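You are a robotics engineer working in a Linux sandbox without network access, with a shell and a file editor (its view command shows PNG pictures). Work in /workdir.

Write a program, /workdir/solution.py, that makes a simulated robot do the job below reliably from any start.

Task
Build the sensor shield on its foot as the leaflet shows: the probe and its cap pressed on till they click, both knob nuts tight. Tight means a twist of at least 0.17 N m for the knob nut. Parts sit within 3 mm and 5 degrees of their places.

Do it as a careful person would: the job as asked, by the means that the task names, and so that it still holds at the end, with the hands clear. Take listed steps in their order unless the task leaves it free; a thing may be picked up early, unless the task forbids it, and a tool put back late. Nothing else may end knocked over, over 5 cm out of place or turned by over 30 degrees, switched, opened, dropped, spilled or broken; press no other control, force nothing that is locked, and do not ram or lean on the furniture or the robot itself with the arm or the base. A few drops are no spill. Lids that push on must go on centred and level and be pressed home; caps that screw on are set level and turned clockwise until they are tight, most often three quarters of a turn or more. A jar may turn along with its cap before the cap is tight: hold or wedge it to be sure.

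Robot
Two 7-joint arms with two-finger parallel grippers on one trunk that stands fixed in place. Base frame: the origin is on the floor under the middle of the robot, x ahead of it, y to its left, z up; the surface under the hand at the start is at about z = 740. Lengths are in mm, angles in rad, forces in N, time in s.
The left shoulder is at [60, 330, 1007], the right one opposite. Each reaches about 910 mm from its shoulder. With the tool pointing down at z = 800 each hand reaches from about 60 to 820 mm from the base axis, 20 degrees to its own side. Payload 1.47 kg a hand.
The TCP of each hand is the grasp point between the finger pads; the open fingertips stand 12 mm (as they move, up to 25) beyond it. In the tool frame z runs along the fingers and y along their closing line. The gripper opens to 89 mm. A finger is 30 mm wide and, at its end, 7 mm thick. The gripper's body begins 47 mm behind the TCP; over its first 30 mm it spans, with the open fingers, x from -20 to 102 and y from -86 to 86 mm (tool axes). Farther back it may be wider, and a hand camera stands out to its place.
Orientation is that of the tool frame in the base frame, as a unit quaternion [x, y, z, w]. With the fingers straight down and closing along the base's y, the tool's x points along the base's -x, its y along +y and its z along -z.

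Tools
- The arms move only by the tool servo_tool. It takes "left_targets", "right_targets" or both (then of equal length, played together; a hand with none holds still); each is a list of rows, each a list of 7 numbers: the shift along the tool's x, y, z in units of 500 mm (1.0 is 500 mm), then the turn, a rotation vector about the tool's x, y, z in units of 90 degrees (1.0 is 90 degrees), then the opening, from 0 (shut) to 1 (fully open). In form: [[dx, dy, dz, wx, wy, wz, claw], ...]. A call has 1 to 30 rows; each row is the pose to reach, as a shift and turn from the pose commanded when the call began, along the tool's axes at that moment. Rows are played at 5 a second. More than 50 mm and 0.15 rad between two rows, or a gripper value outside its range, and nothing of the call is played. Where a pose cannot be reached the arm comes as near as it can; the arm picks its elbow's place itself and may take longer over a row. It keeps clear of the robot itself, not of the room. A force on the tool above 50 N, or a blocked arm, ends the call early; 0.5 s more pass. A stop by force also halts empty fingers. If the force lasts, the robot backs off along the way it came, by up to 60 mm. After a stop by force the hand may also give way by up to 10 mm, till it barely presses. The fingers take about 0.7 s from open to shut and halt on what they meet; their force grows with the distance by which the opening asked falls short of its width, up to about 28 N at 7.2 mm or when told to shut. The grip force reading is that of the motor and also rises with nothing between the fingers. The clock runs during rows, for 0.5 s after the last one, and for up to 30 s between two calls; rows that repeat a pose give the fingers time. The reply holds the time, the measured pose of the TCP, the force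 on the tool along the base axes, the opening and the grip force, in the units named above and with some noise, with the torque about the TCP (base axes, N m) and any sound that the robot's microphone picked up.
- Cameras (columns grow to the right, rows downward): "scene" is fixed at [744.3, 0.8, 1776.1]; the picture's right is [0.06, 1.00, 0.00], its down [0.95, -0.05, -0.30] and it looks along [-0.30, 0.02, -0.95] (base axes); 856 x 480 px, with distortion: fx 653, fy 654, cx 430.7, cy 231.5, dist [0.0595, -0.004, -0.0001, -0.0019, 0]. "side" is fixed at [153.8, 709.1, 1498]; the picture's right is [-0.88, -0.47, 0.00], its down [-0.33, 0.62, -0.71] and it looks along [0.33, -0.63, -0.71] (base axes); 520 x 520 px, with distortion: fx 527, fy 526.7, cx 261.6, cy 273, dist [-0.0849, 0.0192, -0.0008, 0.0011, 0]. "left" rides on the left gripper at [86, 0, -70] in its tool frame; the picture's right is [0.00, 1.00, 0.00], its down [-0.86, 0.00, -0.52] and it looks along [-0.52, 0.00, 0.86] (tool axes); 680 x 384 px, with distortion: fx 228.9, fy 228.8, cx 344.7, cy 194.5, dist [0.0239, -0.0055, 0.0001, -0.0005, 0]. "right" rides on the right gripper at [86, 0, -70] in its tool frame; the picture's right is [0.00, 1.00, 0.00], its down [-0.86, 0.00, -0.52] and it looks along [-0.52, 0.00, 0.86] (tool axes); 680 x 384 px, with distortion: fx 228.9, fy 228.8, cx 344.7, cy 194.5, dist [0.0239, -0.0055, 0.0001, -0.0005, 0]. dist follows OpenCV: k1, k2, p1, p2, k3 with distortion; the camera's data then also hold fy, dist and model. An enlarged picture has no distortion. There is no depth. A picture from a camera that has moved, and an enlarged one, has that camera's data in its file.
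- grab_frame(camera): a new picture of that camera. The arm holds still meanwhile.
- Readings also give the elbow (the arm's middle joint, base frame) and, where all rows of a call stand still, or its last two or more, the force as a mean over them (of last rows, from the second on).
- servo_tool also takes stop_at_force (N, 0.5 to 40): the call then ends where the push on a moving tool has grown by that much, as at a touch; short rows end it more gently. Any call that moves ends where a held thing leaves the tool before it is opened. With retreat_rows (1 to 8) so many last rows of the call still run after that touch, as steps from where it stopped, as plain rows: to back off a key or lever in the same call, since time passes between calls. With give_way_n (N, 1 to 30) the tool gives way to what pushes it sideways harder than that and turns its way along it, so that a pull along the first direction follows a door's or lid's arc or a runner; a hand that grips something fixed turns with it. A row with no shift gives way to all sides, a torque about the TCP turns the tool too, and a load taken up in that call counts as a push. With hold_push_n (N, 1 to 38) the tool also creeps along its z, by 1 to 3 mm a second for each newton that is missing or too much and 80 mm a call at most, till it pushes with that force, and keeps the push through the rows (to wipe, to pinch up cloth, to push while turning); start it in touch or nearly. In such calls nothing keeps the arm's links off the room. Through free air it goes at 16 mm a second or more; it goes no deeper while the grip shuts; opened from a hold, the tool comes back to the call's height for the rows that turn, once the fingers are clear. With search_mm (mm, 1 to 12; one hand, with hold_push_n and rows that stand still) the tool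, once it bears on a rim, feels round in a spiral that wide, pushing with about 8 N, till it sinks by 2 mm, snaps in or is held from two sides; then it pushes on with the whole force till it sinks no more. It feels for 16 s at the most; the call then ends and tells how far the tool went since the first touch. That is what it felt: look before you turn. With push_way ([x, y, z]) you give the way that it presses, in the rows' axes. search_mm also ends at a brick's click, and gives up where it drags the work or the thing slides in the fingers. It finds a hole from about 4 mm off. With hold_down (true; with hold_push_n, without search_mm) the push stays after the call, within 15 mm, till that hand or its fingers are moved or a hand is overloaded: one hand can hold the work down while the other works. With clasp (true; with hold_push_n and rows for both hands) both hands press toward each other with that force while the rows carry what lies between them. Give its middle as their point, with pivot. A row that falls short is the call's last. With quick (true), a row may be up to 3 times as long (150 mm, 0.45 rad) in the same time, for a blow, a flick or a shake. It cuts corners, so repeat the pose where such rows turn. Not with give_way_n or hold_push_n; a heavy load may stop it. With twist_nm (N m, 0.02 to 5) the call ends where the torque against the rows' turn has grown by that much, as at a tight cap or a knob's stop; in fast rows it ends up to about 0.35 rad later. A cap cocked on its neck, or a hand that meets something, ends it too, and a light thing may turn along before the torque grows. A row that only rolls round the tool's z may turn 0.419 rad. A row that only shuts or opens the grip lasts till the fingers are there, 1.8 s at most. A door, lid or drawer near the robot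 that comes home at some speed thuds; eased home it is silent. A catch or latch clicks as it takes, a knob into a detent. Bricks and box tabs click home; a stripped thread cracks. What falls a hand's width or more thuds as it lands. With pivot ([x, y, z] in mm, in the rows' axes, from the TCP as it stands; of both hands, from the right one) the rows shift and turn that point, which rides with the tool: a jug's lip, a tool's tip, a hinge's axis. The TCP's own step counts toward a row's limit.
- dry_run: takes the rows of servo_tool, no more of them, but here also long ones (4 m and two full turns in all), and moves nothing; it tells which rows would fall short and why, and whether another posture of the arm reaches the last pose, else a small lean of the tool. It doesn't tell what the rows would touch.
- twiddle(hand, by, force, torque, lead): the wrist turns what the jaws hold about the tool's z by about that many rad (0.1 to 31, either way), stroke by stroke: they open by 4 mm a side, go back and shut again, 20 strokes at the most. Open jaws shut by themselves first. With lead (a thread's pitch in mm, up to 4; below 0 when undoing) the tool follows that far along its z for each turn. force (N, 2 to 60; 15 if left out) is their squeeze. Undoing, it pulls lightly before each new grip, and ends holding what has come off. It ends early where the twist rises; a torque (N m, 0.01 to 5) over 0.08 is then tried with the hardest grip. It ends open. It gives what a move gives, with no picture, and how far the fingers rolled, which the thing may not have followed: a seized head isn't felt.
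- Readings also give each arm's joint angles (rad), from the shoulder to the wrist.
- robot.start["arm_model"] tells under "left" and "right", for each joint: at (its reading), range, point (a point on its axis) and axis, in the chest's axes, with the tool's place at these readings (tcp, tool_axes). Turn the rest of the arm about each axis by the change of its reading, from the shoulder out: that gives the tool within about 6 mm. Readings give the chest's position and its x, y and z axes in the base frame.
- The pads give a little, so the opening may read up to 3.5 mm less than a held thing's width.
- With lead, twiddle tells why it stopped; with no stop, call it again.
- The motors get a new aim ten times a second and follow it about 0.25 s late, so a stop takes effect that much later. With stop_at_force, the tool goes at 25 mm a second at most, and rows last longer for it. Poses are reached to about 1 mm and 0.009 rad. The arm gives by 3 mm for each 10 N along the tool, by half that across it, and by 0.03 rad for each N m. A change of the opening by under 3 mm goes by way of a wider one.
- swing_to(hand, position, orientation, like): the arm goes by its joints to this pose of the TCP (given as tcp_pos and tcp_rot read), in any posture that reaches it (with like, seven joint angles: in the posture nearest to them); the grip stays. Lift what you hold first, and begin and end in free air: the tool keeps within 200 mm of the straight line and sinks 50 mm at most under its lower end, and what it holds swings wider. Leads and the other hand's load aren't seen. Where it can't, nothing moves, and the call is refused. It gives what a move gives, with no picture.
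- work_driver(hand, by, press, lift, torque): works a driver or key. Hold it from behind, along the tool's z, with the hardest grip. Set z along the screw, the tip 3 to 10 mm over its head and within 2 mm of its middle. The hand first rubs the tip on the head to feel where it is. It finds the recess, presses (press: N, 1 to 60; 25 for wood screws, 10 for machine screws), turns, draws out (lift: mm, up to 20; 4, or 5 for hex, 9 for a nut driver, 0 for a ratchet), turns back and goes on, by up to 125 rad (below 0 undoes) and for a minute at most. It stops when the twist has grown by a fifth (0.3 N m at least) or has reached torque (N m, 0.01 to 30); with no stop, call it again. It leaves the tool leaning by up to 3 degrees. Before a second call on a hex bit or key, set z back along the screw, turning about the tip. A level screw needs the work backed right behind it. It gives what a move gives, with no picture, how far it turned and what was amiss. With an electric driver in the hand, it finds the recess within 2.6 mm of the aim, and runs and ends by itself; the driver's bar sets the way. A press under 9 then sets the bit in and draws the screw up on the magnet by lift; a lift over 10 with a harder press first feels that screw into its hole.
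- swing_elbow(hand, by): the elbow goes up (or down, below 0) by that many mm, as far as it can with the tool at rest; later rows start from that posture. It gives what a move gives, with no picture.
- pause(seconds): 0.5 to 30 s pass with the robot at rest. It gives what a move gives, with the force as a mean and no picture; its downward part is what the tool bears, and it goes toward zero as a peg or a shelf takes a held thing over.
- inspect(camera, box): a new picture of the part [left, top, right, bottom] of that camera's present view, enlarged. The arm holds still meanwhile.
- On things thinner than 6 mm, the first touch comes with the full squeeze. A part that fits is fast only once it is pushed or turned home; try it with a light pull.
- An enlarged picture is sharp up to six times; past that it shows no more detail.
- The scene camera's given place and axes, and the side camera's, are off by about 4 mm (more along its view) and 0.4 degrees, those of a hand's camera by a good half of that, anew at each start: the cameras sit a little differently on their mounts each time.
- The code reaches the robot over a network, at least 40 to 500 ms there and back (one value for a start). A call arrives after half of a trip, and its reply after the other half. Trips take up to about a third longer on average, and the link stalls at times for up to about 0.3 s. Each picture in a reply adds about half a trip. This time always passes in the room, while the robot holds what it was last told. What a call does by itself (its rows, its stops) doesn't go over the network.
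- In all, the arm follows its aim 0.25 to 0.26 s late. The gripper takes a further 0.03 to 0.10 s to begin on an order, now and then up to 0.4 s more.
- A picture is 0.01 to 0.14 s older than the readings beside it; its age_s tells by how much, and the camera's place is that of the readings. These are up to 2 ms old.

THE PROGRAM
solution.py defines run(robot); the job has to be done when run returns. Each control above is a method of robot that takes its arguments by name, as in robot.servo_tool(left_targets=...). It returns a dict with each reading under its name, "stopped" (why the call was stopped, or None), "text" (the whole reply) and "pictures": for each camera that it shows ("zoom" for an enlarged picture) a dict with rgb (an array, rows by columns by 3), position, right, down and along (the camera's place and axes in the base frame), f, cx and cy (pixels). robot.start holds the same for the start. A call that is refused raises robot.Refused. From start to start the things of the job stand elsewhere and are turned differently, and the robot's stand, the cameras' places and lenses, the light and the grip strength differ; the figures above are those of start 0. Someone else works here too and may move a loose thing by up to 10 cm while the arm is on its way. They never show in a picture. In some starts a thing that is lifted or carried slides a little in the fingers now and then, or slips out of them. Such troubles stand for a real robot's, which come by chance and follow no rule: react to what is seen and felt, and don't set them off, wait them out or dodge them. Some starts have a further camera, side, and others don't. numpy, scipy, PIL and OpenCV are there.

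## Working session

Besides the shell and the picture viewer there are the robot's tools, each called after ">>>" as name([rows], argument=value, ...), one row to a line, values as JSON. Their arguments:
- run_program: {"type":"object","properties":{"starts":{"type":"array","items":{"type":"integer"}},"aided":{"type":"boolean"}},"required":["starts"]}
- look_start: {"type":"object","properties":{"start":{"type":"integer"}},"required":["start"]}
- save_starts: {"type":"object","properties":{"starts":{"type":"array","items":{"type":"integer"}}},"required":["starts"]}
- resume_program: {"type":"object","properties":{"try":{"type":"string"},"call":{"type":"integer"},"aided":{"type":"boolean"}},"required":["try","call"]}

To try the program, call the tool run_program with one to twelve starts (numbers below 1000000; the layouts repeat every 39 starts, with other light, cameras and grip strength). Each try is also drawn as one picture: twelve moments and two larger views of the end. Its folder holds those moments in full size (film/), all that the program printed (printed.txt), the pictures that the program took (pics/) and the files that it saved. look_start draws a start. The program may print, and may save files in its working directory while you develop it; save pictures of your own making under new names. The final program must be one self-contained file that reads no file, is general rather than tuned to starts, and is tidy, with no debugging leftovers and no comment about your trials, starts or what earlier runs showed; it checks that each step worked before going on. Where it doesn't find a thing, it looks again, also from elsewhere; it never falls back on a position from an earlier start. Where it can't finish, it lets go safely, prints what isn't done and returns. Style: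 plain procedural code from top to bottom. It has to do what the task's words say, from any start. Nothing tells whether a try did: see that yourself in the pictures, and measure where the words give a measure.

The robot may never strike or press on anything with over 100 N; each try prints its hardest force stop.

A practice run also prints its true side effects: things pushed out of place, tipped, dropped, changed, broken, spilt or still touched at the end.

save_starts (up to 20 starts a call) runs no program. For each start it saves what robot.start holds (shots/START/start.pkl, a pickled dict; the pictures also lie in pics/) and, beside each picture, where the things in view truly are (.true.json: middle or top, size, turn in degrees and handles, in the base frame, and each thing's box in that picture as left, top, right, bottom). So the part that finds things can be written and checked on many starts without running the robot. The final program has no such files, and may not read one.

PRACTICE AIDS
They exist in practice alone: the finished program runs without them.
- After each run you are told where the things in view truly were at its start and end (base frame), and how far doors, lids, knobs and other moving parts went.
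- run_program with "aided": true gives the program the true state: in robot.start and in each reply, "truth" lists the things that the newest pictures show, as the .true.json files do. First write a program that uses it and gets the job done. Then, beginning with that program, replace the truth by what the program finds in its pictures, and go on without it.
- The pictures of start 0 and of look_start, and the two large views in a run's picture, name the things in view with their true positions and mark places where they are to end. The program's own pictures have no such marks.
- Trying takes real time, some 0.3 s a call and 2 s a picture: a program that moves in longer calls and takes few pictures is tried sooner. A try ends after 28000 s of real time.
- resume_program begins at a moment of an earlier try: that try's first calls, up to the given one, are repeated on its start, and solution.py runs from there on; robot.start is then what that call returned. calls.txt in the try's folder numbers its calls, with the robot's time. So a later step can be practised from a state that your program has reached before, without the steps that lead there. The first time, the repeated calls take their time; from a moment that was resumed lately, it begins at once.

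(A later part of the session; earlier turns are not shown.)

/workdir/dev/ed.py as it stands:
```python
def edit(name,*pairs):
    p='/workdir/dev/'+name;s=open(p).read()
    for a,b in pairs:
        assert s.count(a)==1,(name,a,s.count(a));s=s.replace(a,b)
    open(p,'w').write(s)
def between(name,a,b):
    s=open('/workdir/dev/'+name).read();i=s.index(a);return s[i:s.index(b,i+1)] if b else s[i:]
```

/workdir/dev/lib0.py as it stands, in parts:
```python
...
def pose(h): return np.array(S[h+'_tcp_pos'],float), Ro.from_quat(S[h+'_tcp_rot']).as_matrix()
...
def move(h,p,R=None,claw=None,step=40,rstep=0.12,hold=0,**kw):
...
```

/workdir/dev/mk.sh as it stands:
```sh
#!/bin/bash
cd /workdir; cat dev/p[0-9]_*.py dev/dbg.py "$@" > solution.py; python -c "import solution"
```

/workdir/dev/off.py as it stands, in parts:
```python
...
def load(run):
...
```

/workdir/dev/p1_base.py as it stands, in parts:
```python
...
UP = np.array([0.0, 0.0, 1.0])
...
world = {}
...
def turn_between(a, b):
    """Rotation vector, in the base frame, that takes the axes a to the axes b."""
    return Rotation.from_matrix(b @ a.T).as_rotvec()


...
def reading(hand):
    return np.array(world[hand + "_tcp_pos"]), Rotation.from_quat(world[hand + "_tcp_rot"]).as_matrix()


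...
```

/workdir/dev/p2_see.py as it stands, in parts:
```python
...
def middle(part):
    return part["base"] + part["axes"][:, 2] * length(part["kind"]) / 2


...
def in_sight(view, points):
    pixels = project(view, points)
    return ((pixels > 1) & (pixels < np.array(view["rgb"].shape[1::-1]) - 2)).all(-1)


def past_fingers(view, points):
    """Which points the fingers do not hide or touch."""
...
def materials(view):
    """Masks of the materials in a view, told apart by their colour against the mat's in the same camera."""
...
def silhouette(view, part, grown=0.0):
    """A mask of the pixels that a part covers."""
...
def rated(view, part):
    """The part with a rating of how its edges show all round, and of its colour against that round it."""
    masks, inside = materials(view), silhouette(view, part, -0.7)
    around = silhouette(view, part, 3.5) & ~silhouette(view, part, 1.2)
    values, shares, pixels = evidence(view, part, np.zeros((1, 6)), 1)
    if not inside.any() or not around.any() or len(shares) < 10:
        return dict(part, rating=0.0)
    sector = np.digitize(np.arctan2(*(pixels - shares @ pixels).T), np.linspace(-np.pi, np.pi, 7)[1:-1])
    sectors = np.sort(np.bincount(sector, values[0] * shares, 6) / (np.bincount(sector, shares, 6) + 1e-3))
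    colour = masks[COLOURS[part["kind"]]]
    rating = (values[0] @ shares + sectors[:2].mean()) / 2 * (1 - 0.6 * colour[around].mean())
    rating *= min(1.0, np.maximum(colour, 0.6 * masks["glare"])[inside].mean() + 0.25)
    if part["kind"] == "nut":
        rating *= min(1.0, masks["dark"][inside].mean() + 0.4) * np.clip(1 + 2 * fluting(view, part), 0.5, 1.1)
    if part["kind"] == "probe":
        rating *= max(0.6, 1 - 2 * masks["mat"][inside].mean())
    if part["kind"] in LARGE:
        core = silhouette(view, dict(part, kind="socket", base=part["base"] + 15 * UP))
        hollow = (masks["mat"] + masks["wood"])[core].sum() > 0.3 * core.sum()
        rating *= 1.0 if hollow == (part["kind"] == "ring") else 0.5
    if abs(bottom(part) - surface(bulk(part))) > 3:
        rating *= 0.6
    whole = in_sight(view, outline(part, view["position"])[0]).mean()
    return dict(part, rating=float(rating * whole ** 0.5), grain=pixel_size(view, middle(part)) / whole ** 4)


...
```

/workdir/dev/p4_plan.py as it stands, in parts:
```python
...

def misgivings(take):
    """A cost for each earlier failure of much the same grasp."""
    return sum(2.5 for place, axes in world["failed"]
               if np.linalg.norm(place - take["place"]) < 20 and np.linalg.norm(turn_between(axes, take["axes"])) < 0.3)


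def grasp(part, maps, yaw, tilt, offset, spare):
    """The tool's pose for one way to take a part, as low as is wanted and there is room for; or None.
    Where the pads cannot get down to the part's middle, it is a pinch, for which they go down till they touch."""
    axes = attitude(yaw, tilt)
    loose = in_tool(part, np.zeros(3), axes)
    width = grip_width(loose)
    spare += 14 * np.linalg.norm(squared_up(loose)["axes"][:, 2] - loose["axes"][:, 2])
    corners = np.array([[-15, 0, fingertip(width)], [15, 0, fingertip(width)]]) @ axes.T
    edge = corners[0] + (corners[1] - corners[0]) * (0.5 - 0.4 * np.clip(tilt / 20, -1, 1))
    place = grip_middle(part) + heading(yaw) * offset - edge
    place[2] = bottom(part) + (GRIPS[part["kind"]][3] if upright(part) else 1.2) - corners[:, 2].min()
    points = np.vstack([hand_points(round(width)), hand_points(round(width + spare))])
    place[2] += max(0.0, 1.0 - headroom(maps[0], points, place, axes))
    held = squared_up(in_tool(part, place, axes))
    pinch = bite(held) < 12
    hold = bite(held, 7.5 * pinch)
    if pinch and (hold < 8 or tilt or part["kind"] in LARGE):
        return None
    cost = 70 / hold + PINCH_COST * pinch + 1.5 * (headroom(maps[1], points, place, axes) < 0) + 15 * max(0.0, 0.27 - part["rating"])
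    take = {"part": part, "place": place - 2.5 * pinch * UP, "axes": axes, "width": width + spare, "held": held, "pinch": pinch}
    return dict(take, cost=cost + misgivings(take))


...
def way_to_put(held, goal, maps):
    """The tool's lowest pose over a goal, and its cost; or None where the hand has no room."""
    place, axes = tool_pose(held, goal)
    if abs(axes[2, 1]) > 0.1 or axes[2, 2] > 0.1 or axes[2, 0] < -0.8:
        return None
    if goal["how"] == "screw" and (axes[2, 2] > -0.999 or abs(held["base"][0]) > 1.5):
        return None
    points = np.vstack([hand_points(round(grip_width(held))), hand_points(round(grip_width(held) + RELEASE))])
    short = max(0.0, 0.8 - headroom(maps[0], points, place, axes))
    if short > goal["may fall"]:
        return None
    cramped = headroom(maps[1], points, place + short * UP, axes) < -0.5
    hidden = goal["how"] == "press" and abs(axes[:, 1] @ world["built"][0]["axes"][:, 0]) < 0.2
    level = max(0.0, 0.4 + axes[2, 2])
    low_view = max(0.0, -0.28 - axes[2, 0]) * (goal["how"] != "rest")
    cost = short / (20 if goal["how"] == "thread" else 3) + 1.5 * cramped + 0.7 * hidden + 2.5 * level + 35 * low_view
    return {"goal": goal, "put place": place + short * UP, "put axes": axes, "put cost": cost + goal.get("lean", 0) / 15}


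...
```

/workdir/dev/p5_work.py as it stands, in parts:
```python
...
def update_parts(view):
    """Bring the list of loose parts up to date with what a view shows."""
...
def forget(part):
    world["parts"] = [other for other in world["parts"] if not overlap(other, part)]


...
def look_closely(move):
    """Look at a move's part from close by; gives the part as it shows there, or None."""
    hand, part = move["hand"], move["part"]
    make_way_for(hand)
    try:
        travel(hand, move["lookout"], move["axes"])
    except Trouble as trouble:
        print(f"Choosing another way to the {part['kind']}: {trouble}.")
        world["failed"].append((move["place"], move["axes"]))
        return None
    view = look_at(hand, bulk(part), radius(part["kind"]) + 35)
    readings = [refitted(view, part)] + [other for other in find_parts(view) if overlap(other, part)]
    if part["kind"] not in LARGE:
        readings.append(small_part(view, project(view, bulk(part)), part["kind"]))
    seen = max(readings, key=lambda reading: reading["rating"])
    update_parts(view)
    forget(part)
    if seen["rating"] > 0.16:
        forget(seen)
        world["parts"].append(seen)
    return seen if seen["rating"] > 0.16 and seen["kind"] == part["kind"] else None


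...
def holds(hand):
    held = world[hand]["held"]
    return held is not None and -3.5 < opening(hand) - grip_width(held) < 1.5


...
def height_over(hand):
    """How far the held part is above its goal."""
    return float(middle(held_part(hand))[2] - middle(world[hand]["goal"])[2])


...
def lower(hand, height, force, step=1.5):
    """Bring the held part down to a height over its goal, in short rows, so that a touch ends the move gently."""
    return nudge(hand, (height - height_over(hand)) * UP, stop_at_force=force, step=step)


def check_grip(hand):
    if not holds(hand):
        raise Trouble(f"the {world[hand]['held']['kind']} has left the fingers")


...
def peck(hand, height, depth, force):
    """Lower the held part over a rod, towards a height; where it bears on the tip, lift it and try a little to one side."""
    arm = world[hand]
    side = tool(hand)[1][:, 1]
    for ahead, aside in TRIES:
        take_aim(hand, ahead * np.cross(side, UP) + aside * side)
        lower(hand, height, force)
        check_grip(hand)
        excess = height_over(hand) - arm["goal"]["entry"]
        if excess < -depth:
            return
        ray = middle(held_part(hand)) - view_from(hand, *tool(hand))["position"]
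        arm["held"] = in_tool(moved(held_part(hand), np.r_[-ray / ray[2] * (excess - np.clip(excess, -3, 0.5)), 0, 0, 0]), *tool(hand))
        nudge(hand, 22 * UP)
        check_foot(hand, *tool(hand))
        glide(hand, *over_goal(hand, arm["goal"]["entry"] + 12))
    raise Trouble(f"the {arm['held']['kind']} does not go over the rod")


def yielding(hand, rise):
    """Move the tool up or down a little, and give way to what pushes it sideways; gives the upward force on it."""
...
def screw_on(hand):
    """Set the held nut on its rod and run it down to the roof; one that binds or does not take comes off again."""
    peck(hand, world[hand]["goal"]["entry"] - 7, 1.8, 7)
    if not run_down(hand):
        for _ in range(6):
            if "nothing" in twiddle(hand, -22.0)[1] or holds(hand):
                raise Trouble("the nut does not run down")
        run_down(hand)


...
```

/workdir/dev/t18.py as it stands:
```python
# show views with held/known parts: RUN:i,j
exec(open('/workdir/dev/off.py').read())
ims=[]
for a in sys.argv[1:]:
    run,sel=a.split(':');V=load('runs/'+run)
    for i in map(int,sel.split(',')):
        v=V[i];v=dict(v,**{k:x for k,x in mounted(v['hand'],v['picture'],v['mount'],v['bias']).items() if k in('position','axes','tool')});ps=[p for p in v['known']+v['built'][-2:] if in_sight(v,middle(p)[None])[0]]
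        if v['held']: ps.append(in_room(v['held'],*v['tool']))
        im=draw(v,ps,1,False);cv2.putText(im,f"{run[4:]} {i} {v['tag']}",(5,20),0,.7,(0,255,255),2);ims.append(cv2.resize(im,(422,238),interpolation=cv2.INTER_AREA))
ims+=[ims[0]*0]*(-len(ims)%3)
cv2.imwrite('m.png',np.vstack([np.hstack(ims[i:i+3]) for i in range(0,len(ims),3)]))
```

```bash
cd /workdir; sed -n '326,420p' runs/025_start64/o.txt | grep -v 'settle\|!!\|seen_in' | cut -c1-200; cat runs/025_start64/printed.txt; grep -n 'swing_to' runs/025_start64/calls.txt | sed -n '150,175p' | cut -c1-330
```

```text
do_step t1160 c671 v127 checkpoint 18 built 19 real 1719

look_closely t1173 c676 v128 nutL133 [ 311.9 -306.3  751.4] 0.39 -> nutL-46 [ 309.7 -304.3  751.4] 0.39 n1
look_closely t1180 c680 v129 nutL-46 [ 309.7 -304.3  751.4] 0.39 -> nutL-46 [ 310.2 -304.8  751.4] 0.32 n1
line_up t1180 c680 v129 left nutL-46 [ 310.2 -304.8  751.4] 0.32 take yaw 134 tilt 0 bite 57 -> rest 24 yaw -150 tilt 66 cost 5.5
pick_up t1191 c687 v130 w 21.1 held [-15.5  -0.3  17.7]
   > lower<set_down<put [1205.7, 699] [ 417.1 -205.9  780.4] F [-0.3, 0.4, 0.1] T [0.01, 0.0, -0.02] w 21.1 row 13: FORCE {}
set_down t1206 c699 v130 off [ 0.7 -0.6  0.2] F [-0.3, 0.4, 0.1] w 21.1
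look_closely t1222 c706 v132 nutL180 [ 413.  -206.1  762.4] 0.42 -> nutL-0 [ 410.3 -206.3  762.4] 0.37 n1
look_closely t1228 c708 v133 nutL-0 [ 410.3 -206.3  762.4] 0.37 -> nutL-0 [ 410.7 -206.1  762.4] 0.41 n1
line_up t1228 c708 v133 left nutL-0 [ 410.7 -206.1  762.4] 0.41 take yaw 180 tilt 0 bite 65 -> rest 24 yaw -150 tilt 66 cost 3.8
pick_up t1239 c716 v134 w 21.2 held [-17.6  -0.3  14.9]
   > lower<set_down<put [1255.8, 730] [ 419.5 -191.   777.2] F [0.3, 0.0, -1.2] T [0.02, -0.05, 0.02] w 21.2 row 14: FORCE {}
set_down t1256 c730 v134 off [ 0.9 -0.8 -0.1] F [0.3, 0.0, -1.2] w 21.2
look_closely t1279 c738 v137 nutL0 [ 410.6 -190.3  762.4] 0.36 -> nutL-0 [ 410.8 -190.9  762.4] 0.42 n1
line_up t1279 c738 v137 left nutL-0 [ 410.8 -190.9  762.4] 0.42 take yaw 180 tilt 0 bite 65 -> rest 24 yaw -150 tilt 66 cost 6.3
pick_up t1291 c745 v138 w 21.3 held [-18.2  -0.2  14.9]
   > lower<set_down<put [1305.9, 757] [ 419.7 -180.   777.2] F [0.8, 0.5, -0.1] T [-0.01, 0.01, -0.01] w 21.3 row 12: FORCE {}
set_down t1306 c757 v138 off [0.5 0.3 0. ] F [0.8, 0.5, -0.1] w 21.3
look_closely t1327 c764 v140 nutL0 [ 410.3 -179.3  762.4] 0.36 -> nutL-0 [ 410.5 -179.5  762.4] 0.42 n1
line_up t1327 c764 v140 left nutL-0 [ 410.5 -179.5  762.4] 0.42 take yaw 180 tilt 0 bite 65 -> rest 24 yaw -150 tilt 66 cost 6.3
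pick_up t1340 c772 v141 w 20.9 held [-17.1  -0.1  15. ]
   > lower<set_down<put [1355.5, 784] [ 418.7 -166.1  776.9] F [0.9, 0.0, -0.1] T [0.01, -0.02, -0.03] w 20.9 row 13: FORCE {}
set_down t1356 c784 v141 off [ 0.6 -0.9 -0.4] F [0.9, 0.0, -0.1] w 20.9
look_closely t1372 c791 v143 nutL180 [ 413.4 -164.7  762.4] 0.36 -> nutL0 [ 410.4 -165.4  762.4] 0.37 n1
look_closely t1381 c793 v144 nutL0 [ 410.4 -165.4  762.4] 0.37 -> nutL-0 [ 410.5 -165.5  762.4] 0.41 n1
line_up t1381 c793 v144 left nutL-0 [ 410.5 -165.5  762.4] 0.41 take yaw 180 tilt 0 bite 65 -> rest 24 yaw -150 tilt 66 cost 6.3
pick_up t1394 c801 v145 w 21.2 held [-17.4  -0.3  14.8]
   > lower<set_down<put [1412.7, 816] [ 423.7 -160.6  777.2] F [-0.5, 0.7, 1.1] T [0.03, 0.0, 0.03] w 21.2 row 12: FORCE {}
set_down t1413 c816 v145 off [ 0.4 -0.3  0.1] F [-0.5, 0.7, 1.1] w 21.2
look_closely t1434 c823 v147 nutL0 [ 415.2 -159.9  762.4] 0.35 -> nutL-0 [ 415.5 -160.3  762.4] 0.42 n1
line_up t1434 c823 v147 left nutL-0 [ 415.5 -160.3  762.4] 0.42 take yaw 180 tilt -20 bite 39 -> rest 24 yaw -180 tilt 46 cost 6.7
pick_up t1446 c829 v148 w 21.4 held [-10.9  -0.2  23.8]
   > lower<set_down<put [1454.4, 834] [ 401.9 -160.1  780.2] F [-0.7, -0.3, 0.7] T [0.03, 0.0, -0.02] w 21.4 row 11: FORCE {}
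set_down t1454 c834 v148 off [-0.1 -0.   1.6] F [-0.7, -0.3, 0.7] w 21.4
look_closely t1461 c839 v149 nut [ 415. -160.  760.] 1.00 -> nut [ 408.6 -159.9  760. ] 0.47 n1
line_up t1461 c839 v149 left nut [ 408.6 -159.9  760. ] 0.47 take yaw -150 tilt 0 bite 41 -> screw  yaw -120 tilt 0 cost 1.9
pick_up t1469 c845 v150 w 22.6 held [-0.6 -0.2 31.7]
shift_foot t1472 c848 v151  [-0.31  0.41] 0.00 -> [430.1  119.84] 90.2
   > lower<peck<screw_on [1479.1, 853] [430.4  83.2 897.1] F [0.1, -0.2, 0.6] T [0.01, 0.03, -0.05] w 22.3 row 7: FORCE {}
peck t1479 c853 v152 off [-0.4 -0.   6.4] F [0.1, -0.2, 0.6] w 22.3
   > twiddle<run_down<screw_on [1538.9, 854] [430.   82.3 894. ] F [0.0, -0.8, 0.4] T [-0.01, -0.02, 0.02] w 34.1  {'fingers rolled': 19.897, 'strokes': 7}
   > twiddle<run_down<screw_on [1613.4, 855] [430.   82.7 891.3] F [-1.0, -0.3, -0.9] T [-0.02, 0.04, 0.01] w 33.8 the twist at the wrist rose to the torque asked for {'fingers rolled': 18.169, 'strok
screw_on t1613 c855 v152 off [-0.1  1.   0.6] F [-1.0, -0.3, -0.9] w 33.8
sits_right t1616 c858 v153 True
do_step t1616 c858 v153 checkpoint 19 built 20 real 2211

shift_foot t1617 c860 v154  [0.16 0.5 ] -0.05 -> [430.26 120.34] 90.1
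come_over t1620 c862 v154 left -1
Trying a knob nut again: swing_to was refused: it found no way there; nothing moved.
Trying a knob nut again: swing_to was refused: it found no way there; nothing moved.
Trying a knob nut again: swing_to was refused: it found no way there; nothing moved.
Trying a knob nut again: swing_to was refused: it found no way there; nothing moved.
Trying a knob nut again: swing_to was refused: it found no way there; nothing moved.
The sensor shield is built.
```

```bash
cd /workdir; sed -n '686,700p' runs/025_start64/calls.txt | cut -c1-330; sed -n '480,490p' runs/025_start72/calls.txt | cut -c1-330; sed -n '518,527p' runs/025_start72/calls.txt | cut -c1-330; grep -c '!!' runs/020_start*/o.txt; cat runs/025_start5[24]/printed.txt
```

```text
686 1191.1 s servo_tool
687 1192.5 s servo_tool
688 1195.0 s swing_to
689 1196.6 s swing_to
690 1198.7 s servo_tool
691 1200.6 s swing_to
692 1202.3 s servo_tool
693 1205.7 s servo_tool
694 1208.0 s servo_tool
695 1209.2 s servo_tool
696 1210.5 s servo_tool
697 1214.9 s swing_to
698 1215.1 s inspect
699 1221.6 s swing_to
700 1221.9 s inspect
480 750.3 s servo_tool
481 752.1 s swing_to
482 753.8 s swing_to
483 755.2 s swing_to
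484 762.5 s swing_to
485 762.8 s inspect
486 767.2 s servo_tool
487 768.8 s servo_tool
488 770.0 s servo_tool
489 770.2 s inspect
490 771.4 s servo_tool
518 815.0 s swing_to
519 815.3 s inspect
520 820.4 s servo_tool
521 821.9 s servo_tool
522 823.1 s servo_tool
523 823.3 s inspect
524 824.5 s servo_tool
525 826.0 s servo_tool
526 827.1 s servo_tool
527 829.8 s swing_to
runs/020_start12/o.txt:0
runs/020_start26/o.txt:17
runs/020_start27/o.txt:0
runs/020_start28/o.txt:0
runs/020_start29/o.txt:1
runs/020_start30/o.txt:0
runs/020_start31/o.txt:0
runs/020_start32/o.txt:0
runs/020_start35/o.txt:0
runs/020_start38/o.txt:0
runs/020_start8/o.txt:1
runs/020_start9/o.txt:0
Trying the probe again: the right hand did not get to [566.  71. 965.].
Trying a spacer of level 5 again: the spacer has shifted too far in the fingers.
The sensor shield is built.
Trying the cap again: the cap is not between the fingers.
Trying a spacer of level 5 again: the left hand did not get to [556. 177. 936.].
The sensor shield is built.
```

```bash
cd /workdir; for s in 52 54; do grep -n -B2 -A3 'swing False' runs/025_start$s/o.txt | cut -c1-260; done; grep -h '   >' runs/02[05]*/o.txt | grep -v 'FORCE\|twiddle\|turn_nut\|snap' | cut -c1-250 | head -20
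```

```text
11-   > swing<swing<cross_over [130.8, 56] [516.1  18.7 930.5] F [-0.1, -0.4, 0.1] T [0.03, 0.0, -0.01] w 0.1  {'heard': 'thud'}
12-   > swing<swing<cross_over [131.6, 57] [516.1  18.7 930.9] F [-0.3, -0.4, -0.2] T [0.01, 0.02, -0.03] w 0.1 stopped: the held thing left the tool {}
13:   swing False from [ 0.64  0.38  0.02  1.66 -0.01  1.11 -1.44] like [ 0.67  0.65 -0.    1.14 -0.    1.35 -1.17] got [ 0.64  0.37  0.02  1.66 -0.01  1.1  -1.44]
14-look_closely t150 c67 v23 probe [497.8   3.8 774.5] 0.35 -> probe [497.6   3.7 774.5] 0.48 n19
15-line_up t150 c67 v23 right probe [497.6   3.7 774.5] 0.48 take yaw 0 tilt 0 bite 32 -> press  yaw -60 tilt 0 cost 2.5
16-settle 0.7 [2. 0. 4.] [-1.0,-0.3,-0.1] [-0.7,-0.0,-0.0] [0.4,-0.5,0.3]
250-pick_up t697 c463 v100 w 13.0 held [-2.9  0.1 22.2]
251-   > swing<swing<cross_over [701.6, 465] [429.5 -53.  903.8] F [1.0, 1.1, -0.7] T [-0.1, 0.08, 0.02] w 0.0 stopped: the held thing left the tool {'heard': 'thud'}
252:   swing False from [1.06 0.51 0.08 1.41 0.12 1.31 1.1 ] like [ 0.4   0.57  0.1   1.56  0.61  1.51 -0.64] got [ 0.43  0.49  0.13  1.65  0.59  1.38 -0.55]
253-look_closely t714 c473 v103 spacerL153 [444.4 -74.9 758. ] 0.51 -> spacerL153 [444.3 -75.5 758. ] 0.47 n5
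254-line_up t714 c473 v103 left spacerL153 [444.3 -75.5 758. ] 0.47 take yaw -27 tilt 0 bite 80 -> thread  yaw 90 tilt 90 cost 2.6
255-settle 0.7 [-1. -4. -1.] [0.2,-0.2,-0.1]
   > swing<swing<cross_over [948.9, 560] [ 476.2 -235.2  870.8] F [0.0, 0.5, 0.1] T [0.01, 0.0, -0.02] w 0.0 stopped: the held thing left the tool {}
   > swing<swing<cross_over [135.9, 54] [508.5   1.3 903.3] F [0.4, -0.3, 0.7] T [0.01, 0.0, -0.02] w 0.0 stopped: the held thing left the tool {'heard': 'thud'}
   > swing<swing<cross_over [479.4, 309] [580.9  55.9 917. ] F [-0.3, 0.7, 0.1] T [-0.03, 0.0, -0.02] w 0.4 stopped: the held thing left the tool {'heard': 'thud'}
   > swing<swing<cross_over [722.1, 501] [532.4  10.2 919.9] F [0.4, 0.0, 0.5] T [-0.02, -0.01, -0.01] w 0.2  {'heard': 'thud'}
   > glide<put<do_step [723.0, 503] [533.6  12.  919.9] F [0.5, 0.7, -0.4] T [-0.05, 0.06, 0.03] w 0.2 row 1: the held thing left the tool {}
   > swing<swing<cross_over [909.4, 615] [ 542.8 -322.2  890.6] F [0.5, 0.2, 0.3] T [-0.02, 0.01, 0.03] w 0.0 stopped: the held thing left the tool {}
   > travel<look_at_rods<check_foot [621.1, 360] [584.6 237.  809.9] F [0.5, -0.8, -0.9] T [0.0, 0.01, 0.0] w 0.0 row 1: the held thing left the tool {}
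   > swing<swing<cross_over [130.8, 56] [516.1  18.7 930.5] F [-0.1, -0.4, 0.1] T [0.03, 0.0, -0.01] w 0.1  {'heard': 'thud'}
   > swing<swing<cross_over [131.6, 57] [516.1  18.7 930.9] F [-0.3, -0.4, -0.2] T [0.01, 0.02, -0.03] w 0.1 stopped: the held thing left the tool {}
   > swing<swing<cross_over [701.6, 465] [429.5 -53.  903.8] F [1.0, 1.1, -0.7] T [-0.1, 0.08, 0.02] w 0.0 stopped: the held thing left the tool {'heard': 'thud'}
   > feel_down<press_on<put [168.4, 66] [529.4  67.6 801.2] F [1.3, 0.3, 0.3] T [0.02, -0.03, -0.01] w 16.0 row 5: it sank and bears again, or is held from two sides {'went': [-0.5, -1.0, -0.4]}
```

```bash
cd /workdir; cat > dev/t19.py <<'E'
exec(open('/workdir/dev/off.py').read())
import collections
for run in sorted(glob.glob('/workdir/runs/025_*')):
    V=load(run);S=collections.defaultdict(list)
    for i,v in enumerate(V):
        if v['tag']=='look_closely' and i+1<len(V):
            for p in V[i+1]['known']:
                if p['kind'] in('spacer','nut') and p['rating']>0.3 and p['rating']<1 and in_sight(v,middle(p)[None]).all() and past_fingers(v,middle(p)[None]).all():
                    ins=silhouette(v,p,-0.7)
                    if ins.sum()>300: S[p['kind']].append(materials(v)['dark'][ins].mean())
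    print(run[-2:],{k:np.percentile(x,[0,10,50,90,100]).round(2).tolist() for k,x in S.items()})
E
python dev/t19.py
```

```text
52 {'spacer': [0.22, 0.22, 0.47, 0.55, 0.64], 'nut': [0.33, 0.36, 0.47, 0.54, 0.55]}
54 {'nut': [0.34, 0.67, 1.0, 1.0, 1.0], 'spacer': [0.21, 0.25, 0.36, 0.52, 0.59]}
58 {'spacer': [0.16, 0.22, 0.4, 0.56, 0.57], 'nut': [0.99, 0.99, 1.0, 1.0, 1.0]}
59 {'spacer': [0.1, 0.24, 0.39, 0.58, 0.6], 'nut': [0.48, 0.59, 1.0, 1.0, 1.0]}
61 {'spacer': [0.27, 0.35, 0.52, 0.62, 0.63], 'nut': [1.0, 1.0, 1.0, 1.0, 1.0]}
62 {'spacer': [0.2, 0.24, 0.48, 0.52, 0.54], 'nut': [0.85, 0.86, 0.92, 0.98, 1.0]}
63 {'spacer': [0.12, 0.17, 0.46, 0.56, 0.81], 'nut': [0.97, 0.98, 0.99, 1.0, 1.0]}
64 {'spacer': [0.22, 0.23, 0.37, 0.51, 0.62], 'nut': [0.79, 0.84, 1.0, 1.0, 1.0]}
72 {'spacer': [0.12, 0.14, 0.36, 0.59, 0.64], 'nut': [0.73, 0.84, 1.0, 1.0, 1.0]}
73 {'spacer': [0.07, 0.09, 0.32, 0.52, 0.52], 'nut': [0.81, 0.83, 0.99, 1.0, 1.0]}
74 {'spacer': [0.19, 0.2, 0.49, 0.84, 0.85], 'nut': [1.0, 1.0, 1.0, 1.0, 1.0]}
75 {'spacer': [0.09, 0.17, 0.34, 0.55, 0.62], 'nut': [0.97, 0.98, 1.0, 1.0, 1.0]}
```

```bash
cd /workdir; cat > dev/t20.py <<'E'
import re,glob,pickle,numpy as np
for run in sorted(glob.glob('/workdir/runs/02[05]_*')):
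    L=open(run+'/o.txt').read().split('\n');held=None;d=None
    for i,l in enumerate(L):
        if l.startswith('pick_up'): held=l.split('held')[1]
        if l.startswith('seen_in_hand'): d=l.split(' d ')[1].split('offset')[0]
        if l.startswith('peck') and 'twiddle' in L[i+1]:
            t=[x for x in L[i+1:i+5] if 'twiddle' in x]
            print(run[-2:],held,'|',l.split('off')[1].split('F')[0],'|',L[i-1].split(']')[1] if 'lower' in L[i-1] else '','->',t[0].split(']')[1],[re.search(r"rolled': ([-\d.]+)",x).group(1) for x in t],round(sum(float(re.search(r"rolled': ([-\d.]+)",x).group(1)) for x in t),1))
E
python dev/t20.py; python dev/t18.py runs/025_start74:124,125,126,128
```

```text
12  [ 0.1  0.  38.3] |  [0.1 0.2 5.8]  |  ->  [479.8 106.6 900.3 ['21.468', '16.755'] 38.2
12  [-0.6  0.  31.9] |  [-0.2  0.   5.7]  |  [479.9  33.8 896.7 ->  [480.   33.7 896.7 ['0.035', '-7.33'] -7.3
26  [-0.7  0.1 33.2] |  [0.4 0.1 5.8]  |  ->  [581.4  57.6 895.6 ['21.118', '16.65'] 37.8
26  [-0.9  0.1 31.7] |  [0.2 0.2 6.3]  |  ->  [581.  -16.8 895.  ['19.373', '17.994'] 37.4
27  [-1.1  0.1 32.8] |  [-0.8  0.1  6. ]  |  [429.5   7.8 897.8 ->  [429.    8.5 895.6 ['17.628', '18.85', '1.501'] 38.0
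27  [ 0.6 -0.  32.1] |  [-0.1 -0.3  6.4]  |  [429.  -64.2 897.4 ->  [429.  -65.4 894.9 ['19.897', '18.012'] 37.9
28  [ 0.7  0.1 32.4] |  [-0.4 -0.   6.3]  |  [529.4 157.9 897.7 ->  [528.8 158.6 895.3 ['17.802', '18.85', '1.518'] 38.2
28  [ 0.5  0.2 31.3] |  [-0.2 -0.4  6.3]  |  ->  [531.2  84.7 893.4 ['18.85', '18.85', '0.663'] 38.4
29  [ 0.  -0.1 31.8] |  [0.7 0.2 8. ]  |  [579.7   7.7 898.9 ->  [579.1   7.  897.  ['19.199', '18.675', '3.211'] 41.1
29  [ 0.2 -0.1 32.7] |  [ 0.1 -0.3  6.6]  |  ->  [579.4 -65.8 896.3 ['19.373', '18.012'] 37.4
30  [-0.  -0.1 32.6] |  [0.5 0.2 5.9]  |  ->  [579.2 158.1 894.9 ['18.675', '19.024', '0.314'] 38.0
30  [-1.   0.2 31.1] |  [ 0.3 -0.3  6.4]  |  ->  [579.1  83.5 892.6 ['21.118', '16.668'] 37.8
31  [-1.3 -0.1 35.3] |  [-0.4  0.3  6.6]  |  ->  [579.9  58.2 897.8 ['19.024', '18.85', '0.489'] 38.4
31  [-0.4 -0.2 37. ] |  [1.  0.2 6.1]  |  [582.  -15.1 902.1 ->  [580.5 -16.8 899.6 ['18.675', '18.85', '0.82'] 38.3
32  [ 0.3 -0.1 33.3] |  [0.1 0.3 6.2]  |  ->  [530.1 156.9 896.4 ['19.897', '17.558'] 37.5
32  [-0.8 -0.1 31.4] |  [-0.2 -0.3  6. ]  |  ->  [529.8  82.3 894.  ['19.024', '18.012'] 37.0
35  [-0.6 -0.3 32.3] |  [-0.1 -0.4  5.9]  |  ->  [530.6 108.2 894.2 ['19.024', '18.675', '0.297'] 38.0
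38  [-0.4  0.1 32.6] |  [0.1 0.2 6.1]  |  ->  [530.8 108.6 895.4 ['21.118', '16.493'] 37.6
38  [ 0.1  0.  37.4] |  [-0.3 -0.6  6.2]  |  ->  [531.1  34.2 901.3 ['17.279', '18.5', '2.356'] 38.1
t8  [-0.3  0.2 32.6] |  [-0.6 -0.4  6.6]  |  [530.  108.3 898.2 ->  [529.7 108.4 895.9 ['17.802', '18.85', '1.117'] 37.8
t8  [ 0.7  0.  31.2] |  [ 0.1 -0.6  6.7]  |  [530.1  35.4 896.9 ->  [530.1  34.8 894.4 ['19.897', '17.907'] 37.8
t9  [-1.1  0.1 33. ] |  [-0.3  0.6  6.1]  |  [528.8   5.9 898.1 ->  [528.5   7.1 896.  ['19.373', '18.012'] 37.4
t9  [-0.5  0.1 32. ] |  [0.2 0.4 6.5]  |  [529.1 -66.4 897.5 ->  [529.4 -66.  895.2 ['19.024', '18.85', '0.035'] 37.9
52  [ 0.2  0.  32.4] |  [0.2 0.8 6.7]  |  ->  [531.  108.8 895.2 ['18.85', '15.708', '3.211'] 37.8
52  [-0.1  0.1 33. ] |  [-0.2  0.2  5.8]  |  ->  [531.   34.2 895.9 ['18.5', '18.85', '0.489'] 37.8
54  [-0.6 -0.1 32.3] |  [-0.2 -0.6  5.8]  |  [480.2 156.5 897.  ->  [480.  155.8 898.2 ['18.85', '18.85', '3.473'] 41.2
54  [-0.4 -0.  32.6] |  [ 0.3 -0.1  5.9]  |  [480.5  83.2 897.6 ->  [480.9  82.3 894.6 ['18.675', '19.024', '0.663'] 38.4
58  [-0.6 -0.  31.8] |  [-0.8 -0.2  6.3]  |  [430.7 156.8 897.1 ->  [430.6 156.9 897.1 ['0.035', '0.035', '18.85', '18.675'] 37.6
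58  [-1.  -0.2 31.8] |  [ 0.7 -0.5  6. ]  |  [431.3  83.4 896.9 ->  [432.1  82.8 892.5 ['21.118', '16.773'] 37.9
59  [-0.6 -0.2 33. ] |  [-0.3 -0.5  5.8]  |  [581.   57.2 897.6 ->  [580.8  57.2 894.4 ['19.199', '18.675', '0.035'] 37.9
59  [ 0.  -0.2 35.1] |  [ 0.4 -0.2  6.5]  |  [581.4 -16.9 900.5 ->  [581.4 -17.4 897.4 ['20.071', '18.012'] 38.1
61  [-1.4  0.  33.1] |  [-0.2 -0.4  5.8]  |  ->  [579.9 109.6 897.8 ['0.035', '19.216', '18.85', '0.314'] 38.4
61  [-0.4  0.1 32.3] |  [ 0.5 -0.1  6.2]  |  [580.3  35.1 897.5 ->  [580.8  34.5 894.5 ['21.118', '16.668'] 37.8
62  [-0.8  0.1 32.3] |  [-0.5  1.4  6.1]  |  ->  [530.7 159.2 896.2 ['17.279', '18.85', '1.117'] 37.2
62  [-1.  -0.  31.8] |  [ 0.6 -0.   6. ]  |  ->  [531.4  85.3 893.2 ['21.118', '16.65'] 37.8
63  [-0.3  0.  31.4] |  [-0.2 -0.8  6.3]  |  [531.  107.4 896.7 ->  [530.6 106.9 894.1 ['19.024', '18.675', '0.052'] 37.8
63  [ 0.1 -0.  31.5] |  [-0.1 -0.4  6.7]  |  [530.9  34.8 897.1 ->  [531.2  34.7 894.  ['18.85', '19.373', '0.035'] 38.3
64  [ 0.  -0.2 32. ] |  [-0.3  0.5  6.5]  |  [429.8 156.8 897.5 ->  [430.3 156.5 894.5 ['18.85', '18.85', '0.489'] 38.2
64  [-0.6 -0.2 31.7] |  [-0.4 -0.   6.4]  |  [430.4  83.2 897.1 ->  [430.   82.3 894.  ['19.897', '18.169'] 38.1
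72  [-0.3  0.1 31.6] |  [-0.3  0.7  6.7]  |  [429.6  58.3 897.2 ->  [429.4  58.4 894.8 ['18.675', '18.85', '0.035'] 37.6
72  [-0.1 -0.1 31.6] |  [ 0.2 -0.7  6.3]  |  [430.3 -15.1 896.7 ->  [430.2 -14.7 894.6 ['20.944', '16.93'] 37.9
73  [ 0.6 -0.1 32. ] |  [ 1.  -0.4  5.9]  |  [528.3 103.6 897.  ->  [526.7 103.6 894.8 ['21.118', '16.214'] 37.3
73  [-0.2  0.  32.7] |  [-0.3  0.   6.3]  |  ->  [526.8  30.4 895.7 ['18.85', '18.85', '0.314'] 38.0
74  [-1.   0.1 31.8] |  [-0.7 -0.3  7.4]  |  [529.8 108.7 898.3 ->  [531.8 107.7 896.4 ['2.094', '0.0'] 2.1
75  [ 0.1 -0.1 32.6] |  [0.3 0.3 5.7]  |  [530.1 209.3 897.4 ->  [530.  209.2 894.1 ['19.722', '17.558'] 37.3
75  [-1.1 -0.  32.7] |  [-0.1 -0.2  6.1]  |  ->  [531.2 134.6 895.7 ['21.118', '16.947'] 38.1Traceback (most recent call last):
  File "/workdir/dev/t18.py", line 5, in <module>
    run,sel=a.split(':');V=load('runs/'+run)
                           ~~~~^^^^^^^^^^^^^
  File "<string>", line 21, in load
FileNotFoundError: [Errno 2] No such file or directory: 'runs/runs/025_start74/log.pkl'
```

View /workdir/m.png

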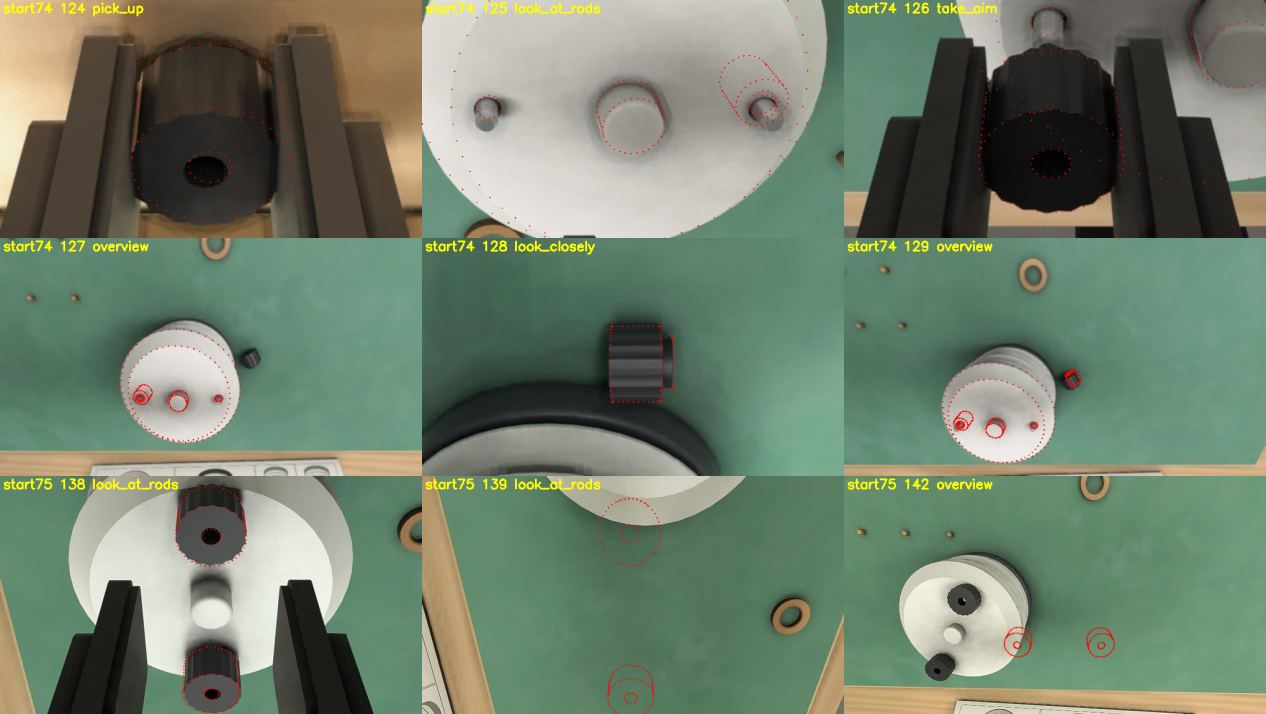

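```bash
cd /workdir; cp dev/p[1-5]_*.py bak/; cat > /tmp/e.py <<'E'
exec(open('/workdir/dev/ed.py').read())
edit('p2_see.py',
('''    if part["kind"] == "probe":
        rating *= max''','''    if part["kind"] == "spacer":
        rating *= min(1.0, 2.4 - 1.9 * masks["dark"][inside].mean())
    if part["kind"] == "probe":
        rating *= max'''))
edit('p4_plan.py',
('''def misgivings(take):
    """A cost for each earlier failure of much the same grasp."""
    return sum(2.5 for place, axes in world["failed"]
               if np.linalg.norm(place - take["place"]) < 20 and np.linalg.norm(turn_between(axes, take["axes"])) < 0.3)
''','''def misgivings(place, axes, reach):
    """A cost for each earlier failure with the tool in much the same pose."""
    return sum(2.5 for there, there_axes in world["failed"]
               if np.linalg.norm(there - place) < reach and np.linalg.norm(turn_between(there_axes, axes)) < 0.3)
'''),
('cost=cost + misgivings(take))','cost=cost + misgivings(place, axes, 20))'),
('''    return {"goal": goal, "put place": place + short * UP, "put axes": axes, "put cost": cost + goal.get("lean", 0) / 15}''',
'''    cost += goal.get("lean", 0) / 15 + misgivings(place, axes, 70 if goal["how"] == "rest" else 10)
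    return {"goal": goal, "put place": place + short * UP, "put axes": axes, "put cost": cost}'''))
edit('p5_work.py',
('''    seen = max(readings, key=lambda reading: reading["rating"])
    update_parts(view)
    forget(part)
    if seen["rating"] > 0.16:
        forget(seen)
        world["parts"].append(seen)
    return seen if seen["rating"] > 0.16 and seen["kind"] == part["kind"] else None
''','''    seen = max(readings, key=lambda reading: reading["rating"] * (1.3 if reading["kind"] == part["kind"] else 1.0))
    update_parts(view)
    forget(part)
    if seen["rating"] > 0.16:
        forget(seen)
        world["parts"].append(seen)
        if seen["kind"] == part["kind"]:
            return seen
    world["failed"].append((move["place"], move["axes"]))
    return None
'''),
('''        lower(hand, height, force)
        check_grip(hand)
''','''        lower(hand, height, force)
        for _ in range(4):
            if not -depth <= height_over(hand) - arm["goal"]["entry"] < -1.5 or yielding(hand, -1.0) > 5:
                break
        check_grip(hand)
'''),
('["entry"] - 7, 1.8, 7)','["entry"] - 7, 3.0, 7)'),
('''            world["failed"].append((move["place"], move["axes"]))
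            where''','''            world["failed"].append((move["place"], move["axes"]))
            if holds(move["hand"]):
                world["failed"].append((move["put place"], move["put axes"]))
            where'''))
E
python /tmp/e.py; dev/mk.sh; time python dev/t_plan.py 0 runs/025_start64 2>&1 | tail -8 | cut -c1-200
```

```text
runs/025_start64 19
  a spacer of level 5: spacerL0 [241. -71.] left take 0/0 lean 0 bite 43 -> rest spacerL0 [300.  50.] yaw -0 tilt -0 short 0 cost 3.4 10.5s
  a spacer of level 5: spacerL0 [300.  50.] left take 180/0 lean None bite 55 -> thread spacer [431.  82.] yaw -105 tilt 90 short 14 cost 6.0 0.9s
  a knob nut: nutL133 [ 312. -306.] left take 133/60 lean 12 bite 39 -> rest nut [ 410. -205.] yaw 180 tilt -18 short 2 cost 9.2 6.3s
([], 2) 57s
real	1m24.069s
user	1m22.118s
sys	0m0.873s
```

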